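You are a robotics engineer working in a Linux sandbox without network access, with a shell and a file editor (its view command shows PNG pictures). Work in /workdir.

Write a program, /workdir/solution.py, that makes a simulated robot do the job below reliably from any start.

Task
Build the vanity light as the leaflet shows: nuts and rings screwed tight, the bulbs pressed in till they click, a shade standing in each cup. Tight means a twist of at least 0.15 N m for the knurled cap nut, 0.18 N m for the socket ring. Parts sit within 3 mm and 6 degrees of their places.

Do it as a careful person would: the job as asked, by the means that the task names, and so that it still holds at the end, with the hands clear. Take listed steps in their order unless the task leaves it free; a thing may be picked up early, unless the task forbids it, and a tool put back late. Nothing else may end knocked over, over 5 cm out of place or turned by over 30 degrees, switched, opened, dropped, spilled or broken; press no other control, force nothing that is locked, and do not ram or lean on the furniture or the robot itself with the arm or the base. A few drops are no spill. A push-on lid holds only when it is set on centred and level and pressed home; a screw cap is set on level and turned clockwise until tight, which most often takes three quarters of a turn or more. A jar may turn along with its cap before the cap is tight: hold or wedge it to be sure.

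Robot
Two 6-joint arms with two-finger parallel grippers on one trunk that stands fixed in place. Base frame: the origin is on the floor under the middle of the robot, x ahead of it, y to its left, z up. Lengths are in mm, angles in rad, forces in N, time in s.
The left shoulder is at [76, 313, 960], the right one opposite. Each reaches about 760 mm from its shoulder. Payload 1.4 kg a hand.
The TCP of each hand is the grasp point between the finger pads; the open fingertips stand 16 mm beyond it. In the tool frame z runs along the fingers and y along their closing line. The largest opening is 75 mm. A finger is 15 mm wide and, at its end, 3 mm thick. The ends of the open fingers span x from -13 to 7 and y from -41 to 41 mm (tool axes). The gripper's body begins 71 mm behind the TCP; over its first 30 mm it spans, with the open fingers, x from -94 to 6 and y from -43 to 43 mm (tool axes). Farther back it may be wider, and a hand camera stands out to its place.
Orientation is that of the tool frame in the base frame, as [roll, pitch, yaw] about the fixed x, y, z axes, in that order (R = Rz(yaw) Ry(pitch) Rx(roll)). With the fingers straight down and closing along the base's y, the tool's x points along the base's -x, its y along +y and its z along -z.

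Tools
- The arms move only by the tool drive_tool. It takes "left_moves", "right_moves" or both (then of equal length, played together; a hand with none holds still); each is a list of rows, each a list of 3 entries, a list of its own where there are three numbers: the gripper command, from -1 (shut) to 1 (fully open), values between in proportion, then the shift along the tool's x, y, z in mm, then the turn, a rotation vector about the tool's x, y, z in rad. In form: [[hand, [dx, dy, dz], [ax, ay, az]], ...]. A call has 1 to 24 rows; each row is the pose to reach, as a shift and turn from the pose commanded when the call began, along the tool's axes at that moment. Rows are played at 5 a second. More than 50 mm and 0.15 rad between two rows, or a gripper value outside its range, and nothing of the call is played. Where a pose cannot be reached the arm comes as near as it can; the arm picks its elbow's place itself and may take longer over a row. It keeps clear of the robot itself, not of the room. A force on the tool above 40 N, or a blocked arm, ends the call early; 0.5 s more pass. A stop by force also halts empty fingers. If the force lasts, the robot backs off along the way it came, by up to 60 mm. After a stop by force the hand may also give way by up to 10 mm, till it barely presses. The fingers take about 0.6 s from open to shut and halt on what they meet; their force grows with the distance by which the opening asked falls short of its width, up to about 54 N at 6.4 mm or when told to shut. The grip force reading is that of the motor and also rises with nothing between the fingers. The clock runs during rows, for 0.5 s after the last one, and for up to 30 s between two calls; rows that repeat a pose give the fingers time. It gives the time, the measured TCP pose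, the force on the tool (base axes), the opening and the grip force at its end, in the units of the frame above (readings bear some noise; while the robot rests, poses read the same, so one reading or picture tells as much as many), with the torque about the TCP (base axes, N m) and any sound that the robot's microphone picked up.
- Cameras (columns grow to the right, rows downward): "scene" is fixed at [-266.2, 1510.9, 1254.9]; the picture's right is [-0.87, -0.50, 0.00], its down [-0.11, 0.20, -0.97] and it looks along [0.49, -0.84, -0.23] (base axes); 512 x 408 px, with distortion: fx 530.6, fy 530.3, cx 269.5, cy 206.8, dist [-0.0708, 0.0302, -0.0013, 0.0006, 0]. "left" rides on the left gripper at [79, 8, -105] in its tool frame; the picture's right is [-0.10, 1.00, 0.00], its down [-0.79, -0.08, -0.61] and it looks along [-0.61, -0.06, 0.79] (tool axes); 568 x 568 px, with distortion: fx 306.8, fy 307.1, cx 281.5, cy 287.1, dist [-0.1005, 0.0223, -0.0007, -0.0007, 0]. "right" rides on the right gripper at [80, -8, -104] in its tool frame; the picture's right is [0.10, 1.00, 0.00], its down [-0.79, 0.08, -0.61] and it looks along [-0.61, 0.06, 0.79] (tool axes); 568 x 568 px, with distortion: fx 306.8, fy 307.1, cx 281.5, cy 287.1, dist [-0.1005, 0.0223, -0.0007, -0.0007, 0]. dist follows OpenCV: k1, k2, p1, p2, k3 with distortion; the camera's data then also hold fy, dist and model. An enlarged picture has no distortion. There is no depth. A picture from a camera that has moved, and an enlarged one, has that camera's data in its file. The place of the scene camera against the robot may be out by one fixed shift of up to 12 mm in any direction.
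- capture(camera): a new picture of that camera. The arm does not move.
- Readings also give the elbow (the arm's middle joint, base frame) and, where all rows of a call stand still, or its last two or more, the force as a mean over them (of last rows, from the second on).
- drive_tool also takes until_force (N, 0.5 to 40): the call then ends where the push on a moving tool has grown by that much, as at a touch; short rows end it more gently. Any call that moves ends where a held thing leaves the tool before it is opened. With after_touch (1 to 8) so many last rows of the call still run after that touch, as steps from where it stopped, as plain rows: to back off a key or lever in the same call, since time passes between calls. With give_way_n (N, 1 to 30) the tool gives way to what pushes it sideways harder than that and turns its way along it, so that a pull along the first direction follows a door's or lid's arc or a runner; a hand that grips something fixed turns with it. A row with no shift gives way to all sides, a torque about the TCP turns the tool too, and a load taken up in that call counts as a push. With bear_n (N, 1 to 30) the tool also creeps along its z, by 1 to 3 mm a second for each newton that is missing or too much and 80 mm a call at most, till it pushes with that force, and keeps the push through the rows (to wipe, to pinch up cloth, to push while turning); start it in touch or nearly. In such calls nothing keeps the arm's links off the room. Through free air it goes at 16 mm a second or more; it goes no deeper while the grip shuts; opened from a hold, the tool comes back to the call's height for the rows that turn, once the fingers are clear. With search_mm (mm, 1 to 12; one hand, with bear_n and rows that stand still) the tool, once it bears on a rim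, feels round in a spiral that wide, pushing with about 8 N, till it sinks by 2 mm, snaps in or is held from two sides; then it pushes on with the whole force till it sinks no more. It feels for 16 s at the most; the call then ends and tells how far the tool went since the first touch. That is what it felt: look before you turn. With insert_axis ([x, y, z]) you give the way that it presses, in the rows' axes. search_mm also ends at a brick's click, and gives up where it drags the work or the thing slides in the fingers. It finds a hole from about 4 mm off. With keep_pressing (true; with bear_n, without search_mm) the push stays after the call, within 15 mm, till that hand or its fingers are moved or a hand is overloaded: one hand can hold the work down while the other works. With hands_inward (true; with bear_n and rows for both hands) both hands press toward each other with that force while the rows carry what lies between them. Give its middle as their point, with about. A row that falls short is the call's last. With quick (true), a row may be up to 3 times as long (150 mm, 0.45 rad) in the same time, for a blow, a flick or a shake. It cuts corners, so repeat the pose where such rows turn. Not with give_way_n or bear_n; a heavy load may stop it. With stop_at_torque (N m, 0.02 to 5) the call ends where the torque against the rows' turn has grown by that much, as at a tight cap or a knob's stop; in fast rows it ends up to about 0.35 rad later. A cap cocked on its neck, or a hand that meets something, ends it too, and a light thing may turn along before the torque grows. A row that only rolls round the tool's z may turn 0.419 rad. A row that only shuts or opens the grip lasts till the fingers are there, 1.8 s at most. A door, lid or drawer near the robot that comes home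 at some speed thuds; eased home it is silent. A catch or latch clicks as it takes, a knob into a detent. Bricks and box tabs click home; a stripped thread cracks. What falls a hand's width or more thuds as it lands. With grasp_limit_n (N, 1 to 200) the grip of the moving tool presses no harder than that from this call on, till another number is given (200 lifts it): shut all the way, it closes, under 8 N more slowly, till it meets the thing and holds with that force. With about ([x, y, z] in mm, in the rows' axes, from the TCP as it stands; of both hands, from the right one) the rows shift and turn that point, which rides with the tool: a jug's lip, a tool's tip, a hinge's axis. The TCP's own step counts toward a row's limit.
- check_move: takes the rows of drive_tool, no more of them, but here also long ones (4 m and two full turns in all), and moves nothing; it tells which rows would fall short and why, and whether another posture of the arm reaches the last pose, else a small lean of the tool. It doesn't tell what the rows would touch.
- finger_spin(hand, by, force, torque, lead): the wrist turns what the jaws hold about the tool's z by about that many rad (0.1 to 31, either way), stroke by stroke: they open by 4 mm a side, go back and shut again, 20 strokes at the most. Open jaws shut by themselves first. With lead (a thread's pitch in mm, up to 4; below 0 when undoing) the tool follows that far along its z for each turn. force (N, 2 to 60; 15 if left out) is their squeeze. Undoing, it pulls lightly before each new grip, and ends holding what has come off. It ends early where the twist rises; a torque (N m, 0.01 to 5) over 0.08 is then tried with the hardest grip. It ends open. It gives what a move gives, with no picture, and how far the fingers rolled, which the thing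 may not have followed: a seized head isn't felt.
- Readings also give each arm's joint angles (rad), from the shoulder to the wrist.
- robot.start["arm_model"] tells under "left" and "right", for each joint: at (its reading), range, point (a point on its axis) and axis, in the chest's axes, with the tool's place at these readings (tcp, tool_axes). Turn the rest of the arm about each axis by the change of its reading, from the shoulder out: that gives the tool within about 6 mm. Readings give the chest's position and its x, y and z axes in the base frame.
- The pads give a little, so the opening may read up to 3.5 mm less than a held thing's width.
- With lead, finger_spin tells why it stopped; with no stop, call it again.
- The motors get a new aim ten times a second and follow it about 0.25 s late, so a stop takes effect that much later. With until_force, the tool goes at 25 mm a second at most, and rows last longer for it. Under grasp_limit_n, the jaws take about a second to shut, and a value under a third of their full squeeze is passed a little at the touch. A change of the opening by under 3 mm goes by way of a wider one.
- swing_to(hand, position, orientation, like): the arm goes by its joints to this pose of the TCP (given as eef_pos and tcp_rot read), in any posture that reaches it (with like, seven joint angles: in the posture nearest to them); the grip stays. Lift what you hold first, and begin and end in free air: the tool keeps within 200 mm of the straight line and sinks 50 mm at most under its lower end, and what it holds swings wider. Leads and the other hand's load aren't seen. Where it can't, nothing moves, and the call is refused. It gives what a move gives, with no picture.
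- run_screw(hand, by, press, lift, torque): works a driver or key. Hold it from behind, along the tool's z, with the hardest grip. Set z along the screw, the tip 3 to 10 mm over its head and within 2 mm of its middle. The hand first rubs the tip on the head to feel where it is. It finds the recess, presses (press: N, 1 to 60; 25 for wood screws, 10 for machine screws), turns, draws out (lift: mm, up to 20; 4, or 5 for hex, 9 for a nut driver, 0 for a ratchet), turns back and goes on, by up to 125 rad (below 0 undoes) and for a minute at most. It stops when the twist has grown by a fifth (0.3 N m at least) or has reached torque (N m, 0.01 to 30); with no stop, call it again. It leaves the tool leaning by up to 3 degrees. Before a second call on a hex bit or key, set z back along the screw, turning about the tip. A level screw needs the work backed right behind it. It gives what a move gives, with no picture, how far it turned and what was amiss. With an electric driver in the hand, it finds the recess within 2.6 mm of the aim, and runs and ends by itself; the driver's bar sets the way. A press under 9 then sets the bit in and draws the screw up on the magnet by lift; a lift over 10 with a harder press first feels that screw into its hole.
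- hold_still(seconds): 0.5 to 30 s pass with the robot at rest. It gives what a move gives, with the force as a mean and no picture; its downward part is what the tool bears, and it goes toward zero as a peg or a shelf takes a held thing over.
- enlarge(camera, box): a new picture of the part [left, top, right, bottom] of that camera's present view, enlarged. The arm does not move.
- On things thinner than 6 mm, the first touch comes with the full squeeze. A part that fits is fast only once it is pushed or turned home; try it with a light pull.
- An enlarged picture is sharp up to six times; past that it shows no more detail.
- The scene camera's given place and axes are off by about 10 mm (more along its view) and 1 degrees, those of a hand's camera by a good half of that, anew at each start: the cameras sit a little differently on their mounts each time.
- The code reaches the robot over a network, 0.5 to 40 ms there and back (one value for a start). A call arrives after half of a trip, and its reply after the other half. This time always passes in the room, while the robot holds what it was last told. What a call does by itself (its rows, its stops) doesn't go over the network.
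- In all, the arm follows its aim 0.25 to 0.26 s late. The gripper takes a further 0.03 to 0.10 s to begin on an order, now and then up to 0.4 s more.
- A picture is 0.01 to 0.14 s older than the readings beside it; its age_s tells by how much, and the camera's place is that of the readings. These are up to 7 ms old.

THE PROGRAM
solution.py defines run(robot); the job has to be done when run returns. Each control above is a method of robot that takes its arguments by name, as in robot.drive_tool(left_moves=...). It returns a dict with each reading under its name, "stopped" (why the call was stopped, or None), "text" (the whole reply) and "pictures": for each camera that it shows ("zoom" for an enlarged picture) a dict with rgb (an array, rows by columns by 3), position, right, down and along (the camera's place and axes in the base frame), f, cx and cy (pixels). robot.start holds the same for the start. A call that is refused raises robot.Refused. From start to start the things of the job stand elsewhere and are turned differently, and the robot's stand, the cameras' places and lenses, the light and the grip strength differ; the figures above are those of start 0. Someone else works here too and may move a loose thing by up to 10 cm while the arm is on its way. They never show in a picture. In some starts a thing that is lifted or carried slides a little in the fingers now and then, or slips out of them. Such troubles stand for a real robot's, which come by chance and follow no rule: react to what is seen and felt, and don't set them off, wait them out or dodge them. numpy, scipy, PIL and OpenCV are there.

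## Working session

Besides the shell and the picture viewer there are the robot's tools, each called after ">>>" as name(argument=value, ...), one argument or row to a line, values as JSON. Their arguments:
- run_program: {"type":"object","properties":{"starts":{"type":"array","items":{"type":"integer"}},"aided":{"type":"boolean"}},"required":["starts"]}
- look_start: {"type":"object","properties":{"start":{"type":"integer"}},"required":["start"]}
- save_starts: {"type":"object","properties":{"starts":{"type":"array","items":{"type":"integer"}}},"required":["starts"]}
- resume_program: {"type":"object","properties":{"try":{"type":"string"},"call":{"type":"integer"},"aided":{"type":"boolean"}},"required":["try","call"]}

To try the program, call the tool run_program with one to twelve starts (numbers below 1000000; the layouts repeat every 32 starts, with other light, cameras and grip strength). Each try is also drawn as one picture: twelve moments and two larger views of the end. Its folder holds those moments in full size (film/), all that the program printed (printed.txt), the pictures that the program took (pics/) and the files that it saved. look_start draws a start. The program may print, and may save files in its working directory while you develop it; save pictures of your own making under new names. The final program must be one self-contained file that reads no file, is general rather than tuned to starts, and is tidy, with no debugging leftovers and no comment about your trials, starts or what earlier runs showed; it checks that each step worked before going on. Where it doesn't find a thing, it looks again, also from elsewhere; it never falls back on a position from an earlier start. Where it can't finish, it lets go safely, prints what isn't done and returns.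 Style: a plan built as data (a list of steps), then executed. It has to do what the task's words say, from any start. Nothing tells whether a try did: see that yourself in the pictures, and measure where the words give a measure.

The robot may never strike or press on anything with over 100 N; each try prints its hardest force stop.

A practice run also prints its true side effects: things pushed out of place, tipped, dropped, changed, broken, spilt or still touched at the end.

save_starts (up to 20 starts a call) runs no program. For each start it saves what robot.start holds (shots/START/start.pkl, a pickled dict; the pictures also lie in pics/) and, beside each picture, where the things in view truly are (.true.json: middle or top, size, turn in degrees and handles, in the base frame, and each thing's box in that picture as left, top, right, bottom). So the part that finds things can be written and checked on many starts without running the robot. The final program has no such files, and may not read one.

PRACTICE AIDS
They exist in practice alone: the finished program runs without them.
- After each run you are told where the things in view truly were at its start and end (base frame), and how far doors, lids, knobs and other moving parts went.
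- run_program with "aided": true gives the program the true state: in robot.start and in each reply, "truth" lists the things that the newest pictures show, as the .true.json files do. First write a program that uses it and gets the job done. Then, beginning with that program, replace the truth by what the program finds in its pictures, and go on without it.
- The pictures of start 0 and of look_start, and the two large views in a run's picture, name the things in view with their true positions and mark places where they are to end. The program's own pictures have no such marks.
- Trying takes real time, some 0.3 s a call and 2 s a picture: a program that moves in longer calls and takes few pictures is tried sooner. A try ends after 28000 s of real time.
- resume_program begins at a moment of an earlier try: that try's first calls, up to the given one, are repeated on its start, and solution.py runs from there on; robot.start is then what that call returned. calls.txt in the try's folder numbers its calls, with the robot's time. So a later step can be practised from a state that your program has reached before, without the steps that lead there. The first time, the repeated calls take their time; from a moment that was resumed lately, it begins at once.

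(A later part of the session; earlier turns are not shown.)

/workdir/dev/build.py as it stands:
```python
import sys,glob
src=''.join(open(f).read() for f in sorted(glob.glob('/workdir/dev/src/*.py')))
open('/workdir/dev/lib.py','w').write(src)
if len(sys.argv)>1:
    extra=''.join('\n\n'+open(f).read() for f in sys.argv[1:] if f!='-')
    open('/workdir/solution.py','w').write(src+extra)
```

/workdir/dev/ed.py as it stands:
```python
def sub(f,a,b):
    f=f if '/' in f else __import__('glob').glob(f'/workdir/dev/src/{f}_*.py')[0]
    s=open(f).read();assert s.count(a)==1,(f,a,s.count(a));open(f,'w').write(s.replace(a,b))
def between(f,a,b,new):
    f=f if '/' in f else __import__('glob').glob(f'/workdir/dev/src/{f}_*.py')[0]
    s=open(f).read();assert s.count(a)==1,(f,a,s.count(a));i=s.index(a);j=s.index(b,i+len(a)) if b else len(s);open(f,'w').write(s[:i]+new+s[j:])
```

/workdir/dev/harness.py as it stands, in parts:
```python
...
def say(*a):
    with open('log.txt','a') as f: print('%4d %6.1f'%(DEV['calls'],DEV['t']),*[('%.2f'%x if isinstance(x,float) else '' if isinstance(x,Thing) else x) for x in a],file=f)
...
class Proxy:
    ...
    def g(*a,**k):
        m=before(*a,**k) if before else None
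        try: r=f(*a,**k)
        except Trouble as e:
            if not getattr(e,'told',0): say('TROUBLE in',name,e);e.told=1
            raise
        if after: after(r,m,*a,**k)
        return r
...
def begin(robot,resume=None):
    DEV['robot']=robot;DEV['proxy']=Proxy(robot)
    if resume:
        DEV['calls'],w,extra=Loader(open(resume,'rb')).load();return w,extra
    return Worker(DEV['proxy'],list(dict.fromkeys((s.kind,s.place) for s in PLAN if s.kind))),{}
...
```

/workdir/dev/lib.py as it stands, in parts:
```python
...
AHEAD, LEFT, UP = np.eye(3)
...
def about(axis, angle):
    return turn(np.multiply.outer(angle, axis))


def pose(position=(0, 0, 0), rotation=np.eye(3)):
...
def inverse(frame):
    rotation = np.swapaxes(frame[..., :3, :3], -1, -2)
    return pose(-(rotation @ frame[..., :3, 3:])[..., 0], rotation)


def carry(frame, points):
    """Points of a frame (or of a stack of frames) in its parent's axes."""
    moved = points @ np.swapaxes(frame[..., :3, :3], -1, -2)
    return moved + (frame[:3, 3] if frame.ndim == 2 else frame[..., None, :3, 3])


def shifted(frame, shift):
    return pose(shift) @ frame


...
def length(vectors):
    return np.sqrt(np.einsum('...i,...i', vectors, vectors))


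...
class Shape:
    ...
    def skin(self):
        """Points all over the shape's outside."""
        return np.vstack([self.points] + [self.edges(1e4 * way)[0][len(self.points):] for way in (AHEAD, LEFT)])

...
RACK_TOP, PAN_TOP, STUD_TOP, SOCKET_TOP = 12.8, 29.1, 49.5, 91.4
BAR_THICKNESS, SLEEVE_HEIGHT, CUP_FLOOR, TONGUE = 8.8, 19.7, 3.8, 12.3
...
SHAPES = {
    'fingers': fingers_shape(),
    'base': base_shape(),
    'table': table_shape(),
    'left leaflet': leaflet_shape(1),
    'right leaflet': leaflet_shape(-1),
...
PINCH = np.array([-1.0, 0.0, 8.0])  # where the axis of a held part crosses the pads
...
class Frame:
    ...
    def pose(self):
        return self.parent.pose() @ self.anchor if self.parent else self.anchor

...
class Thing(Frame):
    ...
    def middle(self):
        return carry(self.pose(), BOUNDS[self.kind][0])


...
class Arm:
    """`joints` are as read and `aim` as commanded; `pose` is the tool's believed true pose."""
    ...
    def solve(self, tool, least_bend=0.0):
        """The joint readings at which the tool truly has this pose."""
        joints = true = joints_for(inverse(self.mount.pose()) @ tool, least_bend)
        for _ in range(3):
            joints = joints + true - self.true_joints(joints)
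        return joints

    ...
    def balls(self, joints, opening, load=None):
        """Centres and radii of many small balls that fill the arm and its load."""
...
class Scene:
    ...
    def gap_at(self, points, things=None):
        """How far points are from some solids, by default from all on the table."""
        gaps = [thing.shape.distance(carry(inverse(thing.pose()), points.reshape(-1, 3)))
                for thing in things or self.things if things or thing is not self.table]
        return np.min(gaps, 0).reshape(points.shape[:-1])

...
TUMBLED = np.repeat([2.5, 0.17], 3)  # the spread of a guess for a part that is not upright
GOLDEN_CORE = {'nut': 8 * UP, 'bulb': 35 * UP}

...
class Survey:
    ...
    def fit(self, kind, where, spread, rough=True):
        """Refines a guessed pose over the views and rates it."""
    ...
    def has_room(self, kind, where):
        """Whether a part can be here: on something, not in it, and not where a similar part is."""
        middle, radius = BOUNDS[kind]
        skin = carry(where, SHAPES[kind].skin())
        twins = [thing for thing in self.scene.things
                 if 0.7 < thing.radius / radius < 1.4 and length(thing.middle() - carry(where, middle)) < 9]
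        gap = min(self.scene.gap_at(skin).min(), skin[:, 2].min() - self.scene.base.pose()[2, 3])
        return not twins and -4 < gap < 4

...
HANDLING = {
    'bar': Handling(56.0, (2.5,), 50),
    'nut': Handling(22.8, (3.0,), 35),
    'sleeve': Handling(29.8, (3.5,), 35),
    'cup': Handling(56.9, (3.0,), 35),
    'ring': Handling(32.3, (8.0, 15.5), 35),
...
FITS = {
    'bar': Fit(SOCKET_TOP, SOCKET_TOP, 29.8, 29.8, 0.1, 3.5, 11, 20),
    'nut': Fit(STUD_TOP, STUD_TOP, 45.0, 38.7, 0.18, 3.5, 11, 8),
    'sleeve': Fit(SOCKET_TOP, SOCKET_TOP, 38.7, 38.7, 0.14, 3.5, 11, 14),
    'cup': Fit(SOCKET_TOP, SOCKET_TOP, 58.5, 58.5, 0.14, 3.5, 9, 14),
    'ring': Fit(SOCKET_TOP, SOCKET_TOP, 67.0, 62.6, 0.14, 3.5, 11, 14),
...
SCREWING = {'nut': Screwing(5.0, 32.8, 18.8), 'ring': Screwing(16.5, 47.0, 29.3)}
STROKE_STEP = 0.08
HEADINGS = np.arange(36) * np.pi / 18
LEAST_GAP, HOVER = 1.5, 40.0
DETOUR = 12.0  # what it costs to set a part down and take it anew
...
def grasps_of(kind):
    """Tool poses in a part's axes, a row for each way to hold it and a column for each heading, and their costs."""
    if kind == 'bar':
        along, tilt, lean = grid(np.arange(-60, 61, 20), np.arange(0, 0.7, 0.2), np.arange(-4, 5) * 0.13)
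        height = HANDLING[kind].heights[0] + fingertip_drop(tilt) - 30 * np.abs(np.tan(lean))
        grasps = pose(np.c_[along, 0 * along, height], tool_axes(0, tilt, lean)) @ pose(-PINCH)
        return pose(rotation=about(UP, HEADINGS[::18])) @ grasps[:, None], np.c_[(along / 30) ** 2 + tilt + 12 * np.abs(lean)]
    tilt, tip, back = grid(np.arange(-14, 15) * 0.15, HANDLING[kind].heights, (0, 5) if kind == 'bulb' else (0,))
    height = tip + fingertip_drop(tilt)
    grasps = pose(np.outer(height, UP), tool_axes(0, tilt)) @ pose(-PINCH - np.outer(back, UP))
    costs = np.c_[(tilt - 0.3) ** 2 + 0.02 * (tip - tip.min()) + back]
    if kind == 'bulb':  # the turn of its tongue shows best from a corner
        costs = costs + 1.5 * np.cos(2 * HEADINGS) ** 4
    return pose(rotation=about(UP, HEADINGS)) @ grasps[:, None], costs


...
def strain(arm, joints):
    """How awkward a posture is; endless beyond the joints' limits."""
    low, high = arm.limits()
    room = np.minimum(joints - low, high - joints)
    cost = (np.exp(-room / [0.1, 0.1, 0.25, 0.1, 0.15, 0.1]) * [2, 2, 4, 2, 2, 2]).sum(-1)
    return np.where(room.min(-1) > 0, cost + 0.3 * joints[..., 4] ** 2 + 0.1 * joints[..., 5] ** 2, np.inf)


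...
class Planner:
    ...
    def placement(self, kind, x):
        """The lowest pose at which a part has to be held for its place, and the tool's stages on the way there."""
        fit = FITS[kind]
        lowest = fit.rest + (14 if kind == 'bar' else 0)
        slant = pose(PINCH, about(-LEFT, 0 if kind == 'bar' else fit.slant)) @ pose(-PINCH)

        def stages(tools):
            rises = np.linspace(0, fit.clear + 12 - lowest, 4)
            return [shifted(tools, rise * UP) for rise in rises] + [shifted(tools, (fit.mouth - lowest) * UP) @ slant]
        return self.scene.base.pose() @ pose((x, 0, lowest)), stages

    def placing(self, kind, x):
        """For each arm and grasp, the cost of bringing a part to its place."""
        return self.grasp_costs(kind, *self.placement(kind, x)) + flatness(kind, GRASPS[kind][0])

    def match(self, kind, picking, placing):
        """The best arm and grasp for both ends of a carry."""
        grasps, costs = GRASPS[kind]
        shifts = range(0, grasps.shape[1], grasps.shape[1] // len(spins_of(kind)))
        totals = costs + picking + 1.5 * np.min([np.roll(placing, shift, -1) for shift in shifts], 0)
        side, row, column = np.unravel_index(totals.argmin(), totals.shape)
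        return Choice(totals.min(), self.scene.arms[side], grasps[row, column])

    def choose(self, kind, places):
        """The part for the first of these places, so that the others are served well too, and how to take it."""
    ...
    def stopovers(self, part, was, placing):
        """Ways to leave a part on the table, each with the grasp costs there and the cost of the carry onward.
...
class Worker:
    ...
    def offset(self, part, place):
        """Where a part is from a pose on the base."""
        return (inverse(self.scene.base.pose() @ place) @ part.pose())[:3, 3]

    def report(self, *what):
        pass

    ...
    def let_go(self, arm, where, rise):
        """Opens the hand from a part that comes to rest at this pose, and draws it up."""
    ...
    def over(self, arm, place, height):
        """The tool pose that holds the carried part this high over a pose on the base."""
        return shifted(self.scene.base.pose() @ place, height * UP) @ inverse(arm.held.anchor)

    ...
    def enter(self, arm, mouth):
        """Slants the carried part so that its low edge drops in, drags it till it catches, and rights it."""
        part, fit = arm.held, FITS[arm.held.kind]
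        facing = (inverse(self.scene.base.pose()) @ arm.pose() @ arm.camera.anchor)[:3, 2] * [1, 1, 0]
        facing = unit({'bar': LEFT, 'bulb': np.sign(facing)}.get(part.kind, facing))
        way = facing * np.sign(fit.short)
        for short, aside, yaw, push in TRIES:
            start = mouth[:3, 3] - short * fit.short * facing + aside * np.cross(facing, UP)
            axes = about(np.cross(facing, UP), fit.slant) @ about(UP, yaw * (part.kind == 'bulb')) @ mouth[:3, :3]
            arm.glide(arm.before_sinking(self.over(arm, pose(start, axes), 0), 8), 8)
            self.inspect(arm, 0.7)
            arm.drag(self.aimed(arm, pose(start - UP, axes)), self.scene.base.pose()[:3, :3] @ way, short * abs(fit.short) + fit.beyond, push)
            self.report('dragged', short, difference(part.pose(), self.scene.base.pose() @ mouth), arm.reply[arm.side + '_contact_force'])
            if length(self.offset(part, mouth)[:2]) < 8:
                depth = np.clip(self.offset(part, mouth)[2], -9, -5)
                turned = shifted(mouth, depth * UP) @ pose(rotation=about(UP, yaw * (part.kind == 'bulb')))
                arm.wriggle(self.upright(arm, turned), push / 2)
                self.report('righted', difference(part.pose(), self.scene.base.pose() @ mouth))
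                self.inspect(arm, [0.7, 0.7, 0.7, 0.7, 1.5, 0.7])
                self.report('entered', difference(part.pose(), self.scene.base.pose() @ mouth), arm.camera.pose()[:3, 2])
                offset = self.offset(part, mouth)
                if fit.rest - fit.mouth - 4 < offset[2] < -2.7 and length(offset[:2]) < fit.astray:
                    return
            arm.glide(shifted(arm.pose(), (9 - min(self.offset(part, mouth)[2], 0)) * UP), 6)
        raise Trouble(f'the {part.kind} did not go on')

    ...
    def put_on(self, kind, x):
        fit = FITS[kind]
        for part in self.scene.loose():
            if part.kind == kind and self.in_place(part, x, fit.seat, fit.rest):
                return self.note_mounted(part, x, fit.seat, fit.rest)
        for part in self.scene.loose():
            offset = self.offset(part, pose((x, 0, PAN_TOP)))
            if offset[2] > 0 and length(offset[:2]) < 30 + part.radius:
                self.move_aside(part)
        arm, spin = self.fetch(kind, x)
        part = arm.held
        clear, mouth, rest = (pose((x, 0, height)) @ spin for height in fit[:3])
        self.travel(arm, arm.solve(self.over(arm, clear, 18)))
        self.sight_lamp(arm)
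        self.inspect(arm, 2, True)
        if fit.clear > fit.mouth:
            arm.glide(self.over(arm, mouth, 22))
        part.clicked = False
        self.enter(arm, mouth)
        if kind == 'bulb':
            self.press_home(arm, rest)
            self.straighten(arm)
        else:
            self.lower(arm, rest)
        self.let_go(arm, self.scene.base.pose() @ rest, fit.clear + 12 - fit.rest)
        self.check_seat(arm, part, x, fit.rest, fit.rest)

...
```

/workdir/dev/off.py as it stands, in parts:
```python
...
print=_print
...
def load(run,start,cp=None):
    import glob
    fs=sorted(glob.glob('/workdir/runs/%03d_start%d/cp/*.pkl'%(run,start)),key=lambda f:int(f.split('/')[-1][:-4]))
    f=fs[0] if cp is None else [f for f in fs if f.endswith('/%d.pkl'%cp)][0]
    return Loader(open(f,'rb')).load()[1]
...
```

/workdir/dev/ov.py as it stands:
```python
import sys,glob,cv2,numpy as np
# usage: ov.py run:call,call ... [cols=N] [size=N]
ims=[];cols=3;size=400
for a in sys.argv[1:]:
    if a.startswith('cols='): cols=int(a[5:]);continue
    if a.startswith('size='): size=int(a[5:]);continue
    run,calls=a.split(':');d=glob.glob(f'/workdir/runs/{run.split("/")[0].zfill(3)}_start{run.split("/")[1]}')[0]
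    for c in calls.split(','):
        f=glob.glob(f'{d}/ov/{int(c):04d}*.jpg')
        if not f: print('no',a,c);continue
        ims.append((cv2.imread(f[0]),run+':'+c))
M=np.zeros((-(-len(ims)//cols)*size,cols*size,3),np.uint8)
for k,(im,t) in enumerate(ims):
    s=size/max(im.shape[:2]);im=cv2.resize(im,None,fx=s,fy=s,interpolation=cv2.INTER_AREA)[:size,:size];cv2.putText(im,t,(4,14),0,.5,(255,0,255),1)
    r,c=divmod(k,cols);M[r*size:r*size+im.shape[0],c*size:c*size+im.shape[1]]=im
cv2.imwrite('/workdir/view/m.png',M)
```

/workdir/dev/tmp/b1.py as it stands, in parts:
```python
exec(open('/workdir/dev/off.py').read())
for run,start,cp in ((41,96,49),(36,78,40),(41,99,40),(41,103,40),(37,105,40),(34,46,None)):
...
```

View /workdir/view/m.png

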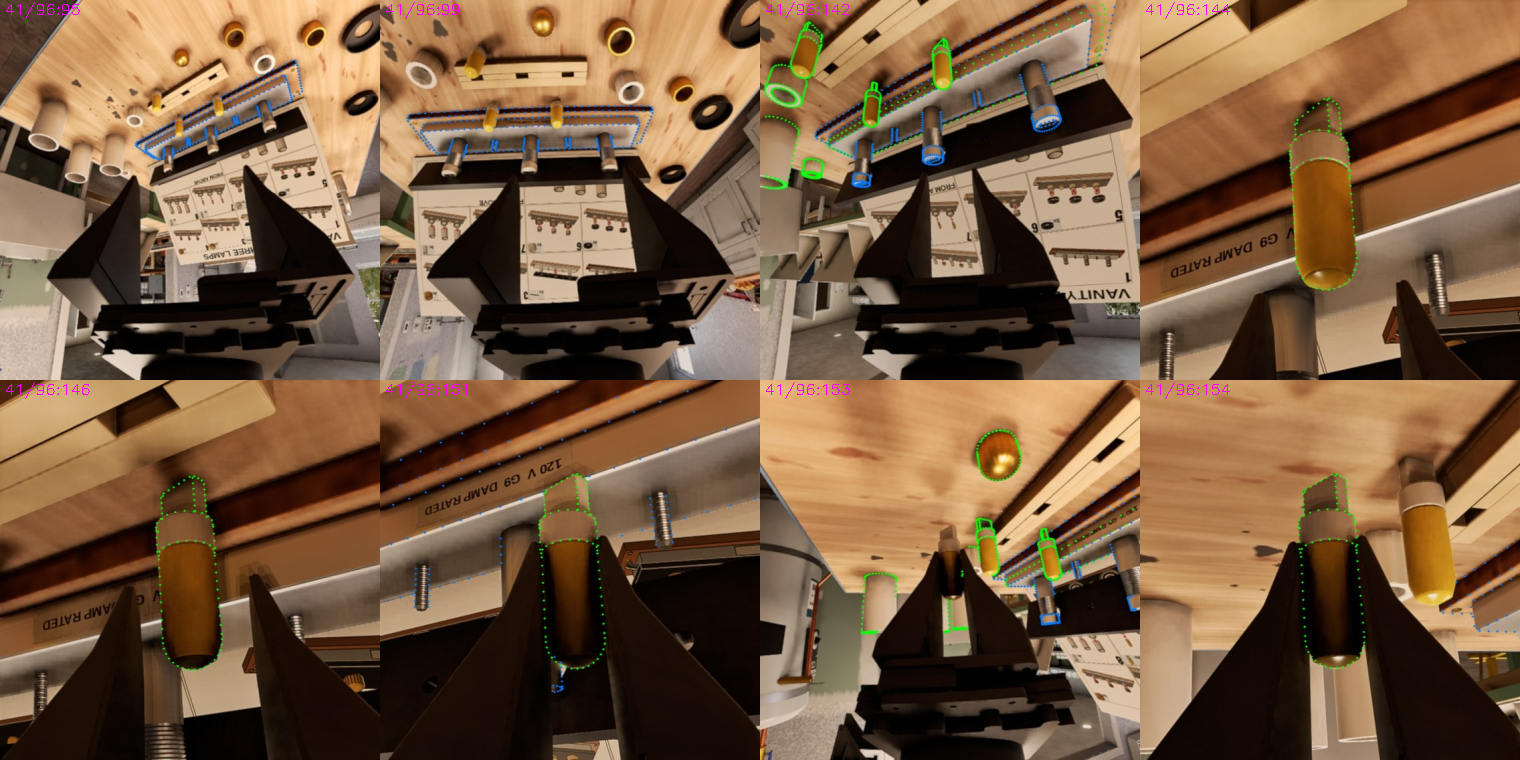

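```bash
cd /workdir/dev; cp -r src src_v9; cat > _e.py <<'EOF'
from ed import *
sub('h',"np.arange(0, 0.7, 0.2), np.arange(-4, 5) * 0.13)","np.arange(0, 0.7, 0.2), np.arange(-6, 7) * 0.075)")
sub('h',"""        return pose(rotation=about(UP, HEADINGS[::18])) @ grasps[:, None], np.c_[(along / 30) ** 2 + tilt + 12 * np.abs(lean)]
""","""        toppling = np.maximum(np.abs(lean) - BAR_THICKNESS / HANDLING[kind].width, 0)  # the squeeze would turn it on edge
        costs = (along / 30) ** 2 + tilt + 9 * np.abs(lean) + 200 * toppling ** 2
        return pose(rotation=about(UP, HEADINGS[::18])) @ grasps[:, None], costs[:, None]
""")
sub('h',"""STROKE_STEP = 0.08
""","""STROKE_STEP = 0.08
BAR_ROLLS = np.linspace(0, 0.09, 4)  # how far the bar can be rolled on the sockets, for an arm at full stretch
""")
between('h',"        fit = FITS[kind]\n        lowest = fit.rest + (14","    def placing(",'''        fit = FITS[kind]
        lowest, roll = (fit.rest + 14, BAR_ROLLS[-1]) if kind == 'bar' else (fit.rest, 0)
        slant = pose(PINCH, about(-LEFT, 0 if kind == 'bar' else fit.slant)) @ pose(-PINCH)

        def stages(tools):
            rises = np.linspace(0, fit.clear + 12 - lowest, 4)
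            return [shifted(tools, rise * UP) for rise in rises] + [shifted(tools, (fit.mouth - lowest) * UP) @ slant]
        return self.scene.base.pose() @ pose((x, 0, lowest), about(AHEAD, roll)), stages

    def bar_roll(self, arm, spin):
        """The least roll at which an arm can easily hold the bar on the sockets."""
        rolls = pose(rotation=about(AHEAD, BAR_ROLLS))
        tools = self.scene.base.pose() @ pose(SOCKET_TOP * UP) @ rolls @ spin @ inverse(arm.held.anchor)
        return rolls[np.argmin(np.minimum(strain(arm, arm.solve(tools)), 50 - 100 * BAR_ROLLS) + 10 * BAR_ROLLS)]

''')
sub('i',"""        clear, mouth, rest = (pose((x, 0, height)) @ spin for height in fit[:3])
""","""        roll = self.planner.bar_roll(arm, spin) if kind == 'bar' else np.eye(4)
        clear, mouth, rest = (pose((x, 0, height)) @ roll @ spin for height in fit[:3])
""")
sub('i',"""        self.let_go(arm, self.scene.base.pose() @ rest, fit.clear + 12 - fit.rest)""","""        self.let_go(arm, self.scene.base.pose() @ pose((x, 0, fit.rest)) @ spin, fit.clear + 12 - fit.rest)""")
sub('i',"""        way = facing * np.sign(fit.short)
""","""        way, slant = facing * np.sign(fit.short), fit.slant + facing @ mouth[:3, 2]
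""")
sub('i',"about(np.cross(facing, UP), fit.slant)","about(np.cross(facing, UP), slant)")
sub('i',"""        part.clicked = False
""","""        part.clicked = False
        self.report('roll', roll[2, 1], strain(arm, arm.solve(self.over(arm, mouth, 0))))
""")
sub('g',"""        skin = carry(where, SHAPES[kind].skin())
        twins""","""        skin = carry(where, np.vstack([SHAPES[kind].skin()] + [BAR_UNDERSIDE] * (kind == 'bar')))
        twins""")
sub('g',"""GOLDEN_CORE = {""","""BAR_UNDERSIDE = np.array([(x, 0, 0) for x in (-145, -82, -28, 28, 82, 145)])
GOLDEN_CORE = {""")
EOF
python3 _e.py; python3 build.py; cd tmp; cat > b2.py <<'EOF'
exec(open('/workdir/dev/off.py').read())
import glob
for run,start in ((41,96),(36,78),(34,46),(41,99),(41,103),(37,105),(37,102),(41,97),(41,98),(41,101),(41,104),(41,106),(41,107),(41,108),(37,100),(29,13)):
  try:
    fs=sorted(int(f.split('/')[-1][:-4]) for f in glob.glob('/workdir/runs/%03d_start%d/cp/*.pkl'%(run,start)))
    w=load(run,start,fs[1] if start in (99,) else None);P=w.planner;s=w.scene
    t=time.time();part,(cost,arm,g)=P.choose('bar',[0.0]);pl=P.placing('bar',0.0)
    d=lambda g:'along %d tilt %.1f lean %.2f'%(g[0,3],np.arcsin(abs(g[0,2])),np.arcsin(abs(g[2,1])))
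    best=min((P.match('bar',there,pl) for spot,there,on in P.stopovers(part,part.pose(),pl)),key=lambda c:c.cost)
    print(run,start,s.base.pose()[:2,3].round(),'%.1f'%cost,arm.side,d(g),'| via spot %.1f'%best.cost,best.arm.side,d(best.grasp),'%.0fs'%(time.time()-t))
  except Exception as e: print(run,start,repr(e)[:80])
EOF
python3 b2.py
```

```text
41 96 [ 586.   16.] 13.1 left along 1 tilt 0.0 lean 0.00 | via spot 5.5 right along -25 tilt 0.6 lean 0.15 2s
36 78 [639. -32.] 21.5 left along 2 tilt 0.2 lean 0.00 | via spot 13.9 right along -45 tilt 0.6 lean 0.30 2s
34 46 [640. -32.] 20.4 left along -2 tilt 0.2 lean 0.00 | via spot 13.1 right along -45 tilt 0.6 lean 0.30 2s
41 99 [ 586.   19.] 14.7 left along 65 tilt 0.6 lean 0.00 | via spot 4.2 left along 25 tilt 0.6 lean 0.15 2s
41 103 [579. -80.] 8.4 right along -25 tilt 0.6 lean 0.00 | via spot 4.4 right along -25 tilt 0.6 lean 0.15 1s
37 105 [582. -34.] 17.0 left along 2 tilt 0.2 lean 0.00 | via spot 5.1 right along -25 tilt 0.6 lean 0.15 1s
37 102 [ 549.   26.] 13.1 left along 25 tilt 0.6 lean 0.00 | via spot 3.0 left along 25 tilt 0.6 lean 0.07 2s
41 97 [ 485.   67.] 1.2 left along 2 tilt 0.2 lean 0.00 | via spot 1.2 left along 2 tilt 0.2 lean 0.00 1s
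41 98 [543. -86.] 2.5 right along -4 tilt 0.4 lean 0.00 | via spot 1.9 right along -4 tilt 0.4 lean 0.00 1s
41 101 [532. -28.] 8.4 left along 25 tilt 0.6 lean 0.00 | via spot 3.1 left along 25 tilt 0.6 lean 0.07 1s
41 104 [527. -32.] 4.0 right along -25 tilt 0.6 lean 0.00 | via spot 3.2 right along -25 tilt 0.6 lean 0.00 1s
41 106 [536. -80.] 3.2 right along -4 tilt 0.4 lean 0.00 | via spot 2.0 right along -4 tilt 0.4 lean 0.00 1s
41 107 [ 502. -124.] 3.9 right along -2 tilt 0.2 lean 0.00 | via spot 1.4 right along -2 tilt 0.2 lean 0.00 1s
41 108 [539. -29.] 2.9 right along -25 tilt 0.6 lean 0.00 | via spot 2.4 right along -25 tilt 0.6 lean 0.00 1s
37 100 [545. -79.] 4.7 right along -4 tilt 0.4 lean 0.00 | via spot 2.2 right along -4 tilt 0.4 lean 0.07 1s
29 13 [587. -79.] 7.4 right along 25 tilt 0.6 lean 0.00 | via spot 3.6 right along -4 tilt 0.4 lean 0.15 1s
```

```bash
cd /workdir/dev; W=230 ./tr 41 97 'put on the nut' 26 1; echo; W=200 ./tr 41 103 'screw tight the ring' 24 1
```

```text
 146 382.8 >> seat [-187.7 -128.4 -39.06] TRUE [-128 133] foot 0 tilt 0 yaw 1 BEL [-127.9 133.2] -0.3
 146 382.8 fetch nut 55.0
 146 382.8 >> choice right 0.51 42.97 [-3.09 -5.36 19.48] 
 146 382.8 pick right nut(357,201,739) 
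 147 387.0 mv l 14 at [299 449 1022] asked [923 -718 308 428 -242 -1219] err [0 -7 1 2 0 9] [-1.1 -1 1.6] lag [4 -20 12 13 -11 -20] F [3.5 1.9 2.9] w 32.80
 148 392.5 mv r 23 at [352 196 893] asked [1571 716 -317 -997 -81 -535] err [5 -11 7 4 -4 -4] [-3.1 -0.2 2.9] lag [-1 32 -26 -19 -7 -7] F [-3.6 -5.2 0.0] w 39.10
 148 392.5 check_around right 
 149 392.5 see r wide bas0.69 cup0.62 cup0.58 sle0.56 sle0.70 sle0.77 nut0.62 bul0.62 bul0.69 bul0.56
 150 394.5 mv r 4 at [351 195 796] asked [-2 146 135 -280 2 2] err [2 3 5 -2 -1 -0] [-1.8 -1 -3.1] lag [-7 18 8 -13 12 11] F [-0.2 1.9 1.5] w 39.10
 151 394.5 see r zoom nut0.54
 152 396.3 mv r 4 at [354 198 765] asked [-2 72 8 -97 -0 -2] err [2 1 -2 3 -2 -5] [-0.7 0.5 -0 ] lag [-6 20 15 -18 2 -6] F [0.0 0.4 2.3] w 39.10
 153 396.3 see r zoom nut0.44
 154 397.7 mv r 3 at [353 197 762] asked [0 15 0 0 0 0] err [1 -5 -1 -0 1 1] [0.3 1.3 2.9] lag [-1 26 -2 0 -1 -1] F [-1.9 -2.2 1.7] w 39.10
 155 398.6 >> grasp [1.62 -1.16 -0.12 -0.08 -0.11 0.03] 
 156 400.0 grip r (0 35) 22.30 34.20
 157 401.7 mv r 4 at [352 196 795] asked [-2 -86 -17 103 1 1] err [-2 9 -6 5 2 1] [0.5 -1 -3.7] lag [-2 -38 -14 7 9 10] F [-0.2 0.4 -2.9] w 22.30
 158 401.7 see r zoom nut0.41
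 159 405.1 mv r 11 at [471 10 819] asked [-343 -227 286 -21 -250 -260] err [8 8 6 5 -3 -6] [-5.2 0.2 -6.6] lag [-3 11 7 -23 -8 -5] F [-0.5 1.3 0.2] w 22.30
 160 405.1 see r wide bas0.49
 161 405.1 see r zoom bas0.50 nut0.45
 161 405.1 enter right 
 162 408.6 mv r 11 at [470 6 808] asked [19 -29 258 -461 -58 32] err [-3 7 3 13 2 2] [-2.5 -3.9 -6.5] lag [7 13 9 -32 -13 9] F [2.0 0.3 0.2] w 22.30
 163 408.6 see r zoom bas0.34 nut0.51
 165 416.4 TEXT drive_tool stopped in row 19 (right hand): the force on the tool passed its limit at 40 N (the readings are from after the stop); the commanded pose is now the measured one stops so far: 1 the hardest at 40 N | sto
 166 417.2 TEXT swing_to None stops so far: 1 the hardest at 40 N
 167 417.9 TEXT swing_to None stops so far: 1 the hardest at 40 N
 167 417.9 PRINT put on the nut at +55 mm: the right arm was stopped: stopped in row 19 (right hand): the force on the tool passed its limit at 40 N (the readings are from after the stop); the commanded pose is now the measured on

 657 1543.6 >> turned 17.28 0.02 32.20 22.70 -3.08 [0.73 -0.51 0.32] 
 658 1548.7 >> back [0.19 -1.83 -0.89] 
 659 1552.8 >> turned 19.20 0.03 32.10 23.20 -2.46 [0.48 0.23 -1.73] 
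 660 1557.9 >> back [0.76 -1.46 -2.52] 
 661 1562.0 >> turned 21.12 -0.01 31.90 20.80 -0.70 [1.31 -3.48 -3.8 ] 
 662 1567.2 >> back [0.19 -1.5 -0.34] 
 663 1571.3 >> turned 23.04 0.11 31.40 19.70 -0.46 [2.12 -10.07 0.43] 
 664 1576.4 >> back [1.71 -2.71 2.65] 
 665 1580.5 >> turned 24.96 0.12 31.90 21.00 -2.32 [1.35 -5.33 2.01] 
 666 1585.6 >> back [-0.68 -0.08 -4.19] 
 667 1589.7 >> turned 26.88 0.23 31.40 24.90 0.62 [2.12 -9.04 -1.88] 
 668 1594.9 >> back [-0.13 -0.51 -0.17] 
 668 1594.9 tighten left 0.08
 669 1595.8 grip l (0 200) 31.00 60.30
 670 1596.7 mv l 1 at [574 28 833] asked [1 -7 18 -27 -6 -27] err [2 3 -9 9 8 15] [1.2 1.3 1.2] lag [3 -30 22 -24 -19 -26] F [2.7 -3.8 -2.4] w 31.00
 671 1596.7 >> tighten -0.02 
 672 1597.6 mv l 1 at [575 29 833] asked [2 -22 55 -71 -32 -57] err [0 6 -5 -5 23 14] [1.6 2.2 0.9] lag [4 -33 18 -10 -34 -25] F [5.5 -6.9 -2.3] w 30.90
 673 1597.6 >> tighten 0.41 
 675 1601.0 >> back [-0.2 -0.96 11.44] 
 676 1602.8 mv l 4 at [573 26 871] asked [0 -48 -34 81 -0 -1] err [1 11 -15 15 -1 -1] [0.3 0.1 -2.6] lag [-1 -38 -4 0 1 -10] F [-0.5 0.6 -2.8] w 47.20
 676 1602.8 check_seat left ring(579,30,802) -110.0 62.6 62.6
 677 1602.8 see l wide cup0.64 cup0.77 bas0.69
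 678 1602.8 see l zoom cup0.67 bas0.52 rin0.54
 678 1602.8 >> seat [-0.09 -0.07 3.18] TRUE [0 0] foot 63 tilt 0 yaw -156 BEL [0.3 110.1] 65.8
 678 1602.8 PRINT screw tight the ring at -110 mm: the ring does not sit in its place
```

```bash
cd /workdir/dev; ./lg 41 103 679 840 "see . wide bas0...$|mv . .* w 7[45]|>> back" | cut -c1-170 | head -90; python3 ov.py 41/97:158,160,161,163 41/103:677,678 size=500 cols=3
```

```text
 679 1604.3 mv l 3 at [573 27 889] asked [0 -26 -33 59 -0 -0] err [2 3 -3 1 0 0] [0.6 0.8 -1 ] lag [-2 -30 -16 14 -0 -0] F [-0.2 0.4 -3.0] w 47.20
 680 1608.8 mv l 18 at [298 450 1023] asked [1198 -853 469 932 -1081 -1275] err [-1 -11 2 4 11 5] [-2.5 0.1 2.9] lag [6 -16 11 11 -22 -16] F [3.7 2.4 2.2] w 47.20
 680 1608.8 withdraw right
 680 1608.8 take_stock ring
 717 1665.3 >> missing [] 
 717 1665.3 scene ['base(579,-79,740)' 'nut(579,-24,778)' 'nut(579,-134,778)' 'bar(579,-80,769)' 'cup(579,30,798)' 'cup(578,-189,798)' 'cup(579,-79,798)' 'sleeve(579,30,7
 717 1665.3 >> seat [0.54 -4.24 2.9 ] TRUE [0 0] foot 63 tilt 0 yaw -156 BEL [-3.9 109.5] 65.5
 717 1665.3 >> seat [371.34 -238.4 -62.48] TRUE [-238 -261] foot 0 tilt 0 yaw -35 BEL [-238.9 -260.9] 0.2
 717 1665.3 move_aside ring(575,29,805)
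 717 1665.3 >> detour 7.49 0.00 TRUE [0 0] foot 63 tilt 0 yaw -156 BEL [-3.9 109.5] 65.5
 717 1665.3 pick left ring(575,29,805) 
 719 1678.8 mv l 17 at [568 29 890] asked [-972 727 -370 -939 36 465] err [-10 -1 3 -5 3 -1] [-2 -4.6 0 ] lag [5 22 -22 -10 8 12] F [-7.1 4.1 -1.5] w 47.90
 719 1678.8 check_around left 
 720 1678.8 see l wide bas0.60 bul0.83 bul0.48 bul0.66 rin0.70
 721 1680.3 mv l 2 at [569 30 877] asked [9 13 26 -37 -3 1] err [-5 3 -6 7 1 3] [-1.5 -2.7 -0.3] lag [10 18 19 -22 -12 8] F [-0.6 0.3 2.6] w 47.90
 722 1680.3 see l zoom rin0.49
 723 1682.3 mv l 5 at [571 36 841] asked [11 33 90 -135 -4 -7] err [-1 2 1 -1 1 -4] [-0.4 0.3 -1.7] lag [5 19 12 -14 -12 -7] F [0.5 -0.6 2.2] w 47.90
 724 1682.3 see l zoom rin0.52
 725 1683.6 mv l 3 at [571 36 840] asked [0 9 0 0 0 0] err [-0 -4 -1 -1 1 0] [0.7 -0.3 2.5] lag [0 25 -2 1 -1 -0] F [-2.7 1.4 1.0] w 47.90
 726 1684.5 >> grasp [0.1 -0.03 0.95 -0.2 0.09 0.06] 
 727 1685.8 grip l (0 35) 31.80 33.40
 728 1687.5 mv l 4 at [570 37 840] asked [1 -52 -71 124 -1 -1] err [0 57 38 -79 -1 -1] [0 0.2 -36.2] lag [4 -85 -58 91 -10 -10] F [4.8 -2.9 -20.5] w 31.80
 728 1687.5 let_go left 40.0
 730 1690.6 mv l 4 at [569 38 876] asked [1 -50 -75 125 -0 -1] err [1 -3 9 -6 1 -1] [-0.5 0.9 -0.7] lag [4 -24 -28 21 -1 -10] F [-0.5 -0.6 -2.4] w 48.70
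 730 1690.6 TROUBLE in pick the ring does not come up
 730 1690.6 PRINT screw tight the ring at -110 mm: the ring does not come up
 730 1690.6 withdraw left
 731 1691.7 mv l 2 at [569 37 889] asked [0 -13 -33 46 -0 -0] err [-1 5 -6 5 -0 2] [-0.3 -0.9 -1 ] lag [1 -32 -13 10 0 -2] F [0.6 -0.4 -1.3] w 48.70
 732 1695.9 mv l 17 at [299 449 1024] asked [968 -713 383 890 -34 -458] err [-1 -11 -3 5 2 3] [-1.3 -0.6 3.8] lag [5 -16 16 10 -13 -14] F [3.2 0.2 1.5] w 48.70
 732 1695.9 withdraw right
 732 1695.9 take_stock ring
 769 1752.3 >> missing [] 
 769 1752.3 scene ['base(579,-79,740)' 'nut(579,-24,778)' 'nut(579,-134,778)' 'bar(579,-80,769)' 'cup(579,30,798)' 'cup(578,-189,798)' 'cup(578,-79,798)' 'sleeve(579,30,7
 769 1752.3 >> seat [371.3 -238.4 -62.57] TRUE [-238 -261] foot 0 tilt 0 yaw -35 BEL [-238.9 -260.8] 0.2
 769 1752.3 >> seat [-2 -2.95 2.58] TRUE [0 0] foot 63 tilt 0 yaw -156 BEL [-2.6 112.1] 65.2
 769 1752.3 move_aside ring(576,32,805)
 769 1752.3 >> detour 7.54 0.00 TRUE [0 0] foot 63 tilt 0 yaw -156 BEL [-2.6 112.1] 65.2
 769 1752.3 pick right ring(576,32,805) 
 770 1761.7 mv r 12 at [569 31 892] asked [667 219 57 -899 -314 -787] err [3 -5 4 -0 2 5] [-1.5 1 1 ] lag [2 26 9 -15 -13 -16] F [-0.4 -0.4 2.5] w 47.80
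 770 1761.7 check_around right 
 771 1761.7 see r wide bas0.53 rin0.62
 772 1763.1 mv r 2 at [570 28 877] asked [-2 24 21 -44 -2 -5] err [-1 -4 8 -0 -3 0] [-0.8 -1.9 -0.5] lag [-3 25 5 -15 -8 -11] F [-1.0 -1.5 2.7] w 47.80
 773 1763.1 see r zoom rin0.46
 774 1765.1 mv r 5 at [570 26 842] asked [-7 52 70 -131 6 4] err [2 -1 -2 4 3 1] [-0.8 1.3 0.9] lag [-6 22 15 -19 8 10] F [0.2 0.6 2.7] w 47.80
 775 1765.1 see r zoom rin0.56
 776 1766.4 mv r 3 at [569 26 837] asked [0 15 0 0 0 0] err [1 -4 2 -2 -1 -1] [-0.2 0.4 1.5] lag [-1 25 -5 2 1 1] F [-2.7 -1.6 3.0] w 47.80
 777 1767.3 >> grasp [1.74 -1.39 1.61 0.11 -0.24 -0.21] 
 778 1768.7 grip r (0 35) 31.80 32.20
 779 1770.4 mv r 4 at [568 24 842] asked [-0 -68 -52 120 0 0] err [-1 56 20 -55 0 -6] [-0.7 -1.1 -31.3] lag [1 -85 -40 67 -0 6] F [8.0 4.0 -15.0] w 31.60
 779 1770.4 let_go right 40.0
 781 1773.4 mv r 4 at [568 23 877] asked [-1 -64 -58 122 1 1] err [-2 3 -3 2 3 3] [0.5 -0.4 -0.6] lag [-3 -30 -16 13 8 8] F [-1.1 -0.8 -2.6] w 48.30
 781 1773.4 TROUBLE in pick the ring does not come up
 781 1773.4 PRINT screw tight the ring at -110 mm: the ring does not come up
 781 1773.4 withdraw right
 782 1774.5 mv r 2 at [569 24 887] asked [-0 -17 -25 43 0 0] err [1 9 -5 -0 -1 -0] [0.2 1 -3.3] lag [-1 -36 -14 15 1 0] F [0.5 0.9 -2.8] w 48.30
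 783 1779.1 mv r 19 at [300 -448 1023] asked [-1154 -725 255 1168 143 612] err [4 -8 -5 6 -1 -5] [-0.2 1.5 3.3] lag [-8 -19 18 9 12 16] F [4.2 -0.7 2.0] w 48.30
 783 1779.1 withdraw left
 783 1779.1 take_stock ring
 820 1836.1 >> missing [] 
 820 1836.1 scene ['base(579,-79,740)' 'nut(579,-24,778)' 'nut(579,-134,778)' 'bar(579,-80,769)' 'cup(579,30,798)' 'cup(578,-189,798)' 'cup(578,-79,798)' 'sleeve(579,30,7
 820 1836.1 >> seat [371.4 -238.35 -62.63] TRUE [-238 -261] foot 0 tilt 0 yaw -35 BEL [-238.8 -260.9] 0.1
 820 1836.1 >> seat [-0.64 -2.02 1.85] TRUE [0 0] foot 63 tilt 0 yaw -156 BEL [-1.8 110.7] 64.4
 822 1846.6 mv l 18 at [569 23 872] asked [-1182 780 -182 -1327 951 1071] err [-8 -2 -4 11 -7 4] [-2.8 -5.3 0.4] lag [4 23 -15 -26 18 7] F [-5.8 4.9 1.3] w 46.50
 822 1846.6 check_seat left ring(578,31,804) -110.0 62.6 68.5
 823 1846.6 see l wide cup0.61 cup0.66 bas0.41
 824 1846.6 see l zoom cup0.69 bas0.54 rin0.80
 824 1846.6 >> seat [0.04 -0.8 0.39] TRUE [0 0] foot 63 tilt 0 yaw -156 BEL [-0.5 109.9] 63.0
 825 1848.9 mv l 5 at [571 26 843] asked [9 59 28 -94 8 -2] err [-4 -2 -0 2 -3 -1] [-1 -2.4 0.9] lag [8 23 13 -17 14 -10] F [-0.7 -0.9 2.3] w 46.50
 826 1852.4 mv l 14 at [580 39 844] asked [404 23 -43 48 -1757 -1139] err [0 -5 1 -4 14 5] [2.4 1.2 2 ] lag [4 26 -20 19 -25 -16] F [-7.7 0.9 2.1] w 46.50
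 826 1852.4 >> stroke left 1.60 0.06 [-0.91 0.01 -0.41] 
 828 1860.4 >> turned 1.60 0.28 31.40 18.80 -0.13 [1.34 -1.59 -0.27] 
 829 1864.9 tighten left 0.06
 830 1865.8 grip l (0 200) 31.20 59.80
 831 1866.7 mv l 1 at [574 29 833] asked [4 -6 7 -3 -12 -13] err [2 4 -7 3 10 9] [1.7 1.4 0.6] lag [3 -31 20 -18 -21 -20] F [4.2 -3.6 -2.6] w 31.20
 832 1866.7 >> tighten 0.32 
 833 1867.7 mv l 1 at [574 29 832] asked [3 -16 38 -44 -38 -39] err [-1 6 -4 -10 20 9] [1.7 1.2 0.6] lag [5 -33 17 -5 -31 -20] F [6.7 -6.0 -1.3] w 31.20
 834 1867.7 >> tighten 0.64 
 837 1872.6 mv l 4 at [572 27 869] asked [0 -57 -24 81 -0 -0] err [1 3 -3 3 -1 1] [0.3 0.1 -1 ] lag [-1 -30 -16 12 1 -1] F [0.0 1.3 -2.4] w 47.10
 837 1872.6 check_seat left ring(579,30,802) -110.0 62.6 62.6
 838 1872.6 see l wide cup0.68 cup0.77 bas0.77
 839 1872.6 see l zoom cup0.64 bas0.65 rin0.57
 839 1872.6 >> seat [-0.11 -0.13 0.22] TRUE [0 0] foot 63 tilt 0 yaw -156 BEL [0.2 110.1] 62.8
 839 1872.6 STEP 16 put on the ring at +110 mm
 839 1872.6 CHECKPOINT step 16 cpu 124
 839 1872.6 >> seat [151.4 -238.35 -62.63] TRUE [-238 -261] foot 0 tilt 0 yaw -35 BEL [-238.8 -260.9] 0.1
 839 1872.6 fetch ring 110.0
 839 1872.6 >> choice right 1.36 34.38 [-1.83 -5.02 32.66] 
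 839 1872.6 pick right ring(340,-340,740) 
 840 1877.9 mv l 18 at [297 448 1024] asked [1177 -768 176 1316 -945 -1062] err [-3 -24 14 -1 7 7] [-3.6 -2 3.3] lag [7 -3 -1 16 -18 -18] F [3.3 1.5 1.5] w 47.10
```

View /workdir/view/m.png

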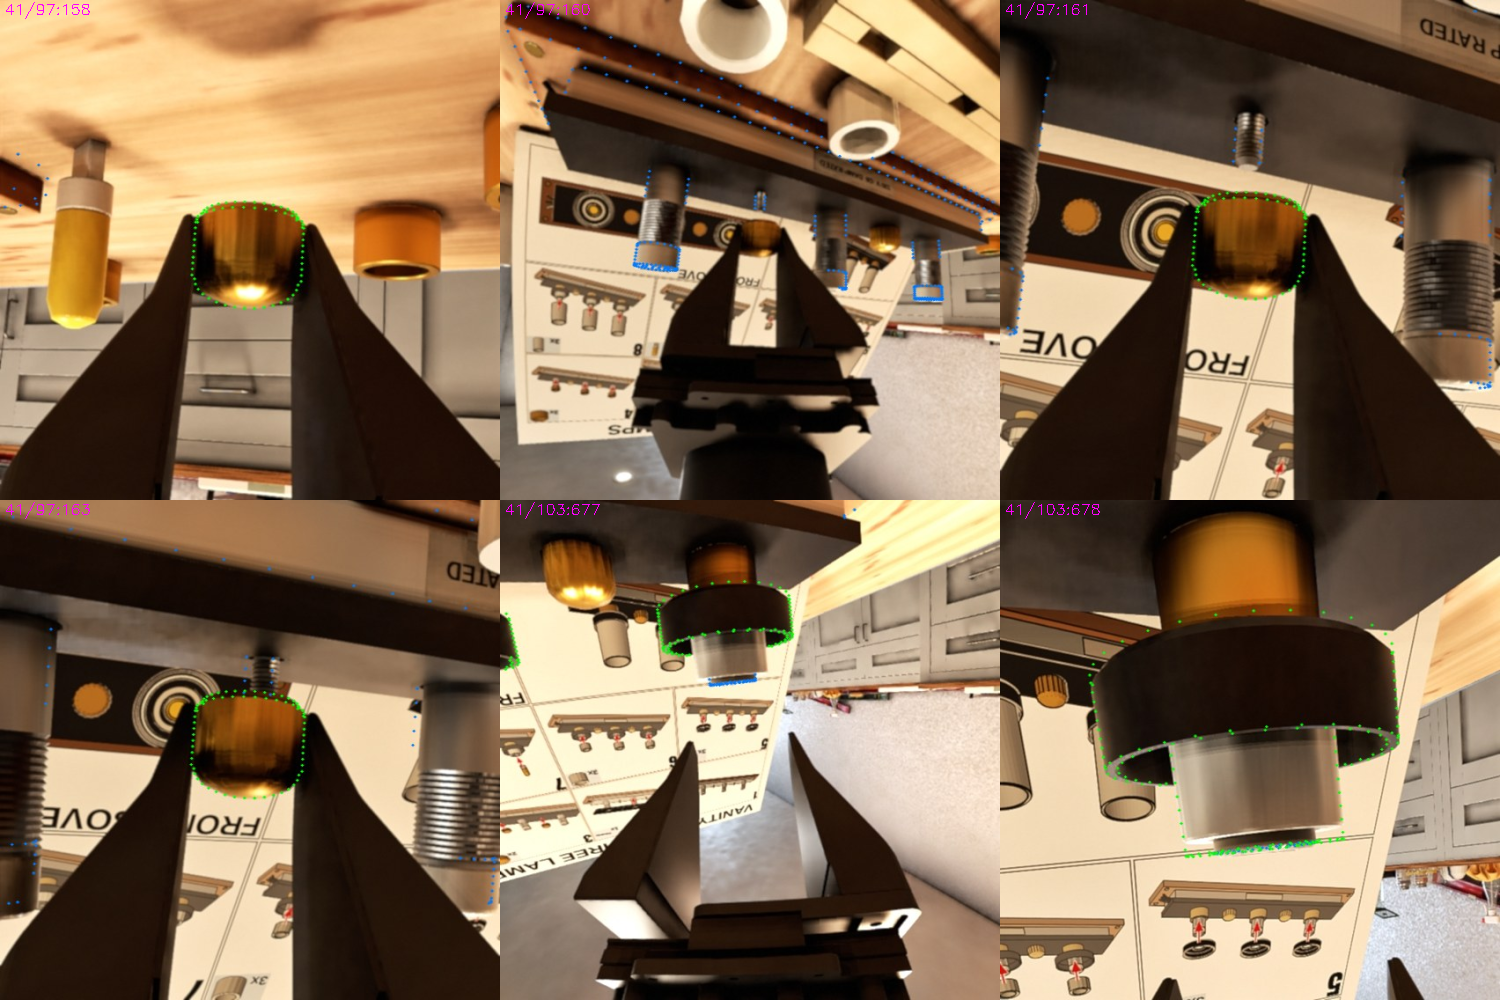

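```bash
cd /workdir/dev; cat > x18.py <<'EOF'
@guarded
def run(robot):
    w,_=begin(robot,'/workdir/runs/041_start97/cp/146.pkl');s=w.scene
    state=dict(on=False,n=0)
    f=Arm.drive
    def drive(arm,aims,grips=None,**k):
        parts=np.array_split(np.array(aims),8) if state['on'] and len(aims)>20 else [aims]
        for p in parts:
            try: f(arm,p,grips if len(parts)==1 else None,**k)
            finally:
              if state['on']:
                gaps={t.kind:round(float((s.gap_at(arm.balls(arm.joints,arm.opening)[0],[t])-arm.balls(arm.joints,arm.opening)[1]).min()),1) for t in s.things if t is not arm.held and length(t.middle()-arm.pose()[:3,3])<t.radius+200}
                say('  D',len(p),arm.opening,arm.reply[arm.side+'_contact_force'],arm.reply[arm.side+'_wrist_torque'],((arm.aim-arm.joints)*1e3).round(),(arm.joints*1e3).round(),w.offset(arm.held,pose((55,0,STUD_TOP))),{k:v for k,v in gaps.items() if v<15})
    Arm.drive=drive
    e=Worker.enter
    def enter(w,arm,m):
        state['on']=True
        try: e(w,arm,m)
        finally: state['on']=False
    Worker.enter=enter
    try: w.put_on('nut',55.0)
    except Trouble as t: say('T',t)
EOF
python3 build.py harness.py x18.py; ls /workdir/runs/041_start97/cp | tr '\n' ' '; grep -a -m3 "CHECKPOINT step 4" /workdir/runs/041_start97/log.txt
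```

```text
146.pkl 240.pkl 299.pkl 325.pkl 351.pkl 381.pkl 40.pkl 408.pkl 432.pkl 457.pkl 482.pkl 522.pkl 547.pkl 583.pkl 608.pkl 651.pkl 67.pkl 679.pkl 707.pkl 736.pkl 760.pkl 792.pkl 817.pkl 90.pkl  146  382.8 CHECKPOINT step 4 cpu 45
```

>>> resume_program(
  try="041_start97",
  call=146,
  aided=true,
)

```text
start 97: the program ran to its end; ended at 429 s after 32 calls; force stops 0; side effects: none; picture: runs/044_start97/film.png
truly, at the start (base frame, mm): cover bar middle [272.0, 16.0, 744.0], turned -90.0 degrees; stem sleeve middle [303.0, 248.0, 750.0], turned -79.0 degrees; shade cup middle [349.0, 80.0, 748.0], turned 5.0 degrees; opal shade middle [266.0, -196.0, 782.0], turned -173.0 degrees; stem sleeve middle [354.0, 321.0, 750.0], turned 68.0 degrees; shade cup middle [432.0, 359.0, 748.0], turned 128.0 degrees; opal shade middle [471.0, -213.0, 782.0], turned -65.0 degrees; stem sleeve middle [512.0, 359.0, 750.0], turned 170.0 degrees; shade cup middle [621.0, 361.0, 748.0], turned 26.0 degrees; knurled cap nut middle [362.0, 203.0, 749.0], turned 1.0 degrees; knurled cap nut middle [346.0, -48.0, 749.0], turned -6.0 degrees; socket ring middle [433.0, 41.0, 753.0], turned -122.0 degrees; capsule bulb middle [237.0, 226.0, 766.0], turned 110.0 degrees; socket ring middle [411.0, -35.0, 753.0], turned 119.0 degrees; capsule bulb middle [247.0, 287.0, 766.0], turned -65.0 degrees; socket ring middle [366.0, -215.0, 753.0], turned -77.0 degrees
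truly, at the end (base frame, mm): cover bar middle [491.0, 70.0, 774.0], turned -90.0 degrees; stem sleeve middle [303.0, 248.0, 750.0], turned -79.0 degrees; shade cup middle [349.0, 80.0, 748.0], turned 5.0 degrees; opal shade middle [266.0, -196.0, 782.0], turned -173.0 degrees; stem sleeve middle [354.0, 321.0, 750.0], turned 68.0 degrees; shade cup middle [432.0, 359.0, 748.0], turned 128.0 degrees; opal shade middle [471.0, -213.0, 782.0], turned -65.0 degrees; stem sleeve middle [512.0, 359.0, 750.0], turned 170.0 degrees; shade cup middle [621.0, 361.0, 748.0], turned 26.0 degrees; opal shade middle [708.0, -204.0, 782.0], turned -106.0 degrees; knurled cap nut middle [490.0, 15.0, 794.0], turned -32.0 degrees; knurled cap nut middle [490.0, 125.0, 788.0], turned 30.0 degrees; socket ring middle [433.0, 41.0, 753.0], turned -122.0 degrees; capsule bulb middle [237.0, 226.0, 766.0], turned 110.0 degrees; socket ring middle [411.0, -35.0, 753.0], turned 119.0 degrees; capsule bulb middle [247.0, 287.0, 766.0], turned -65.0 degrees
```

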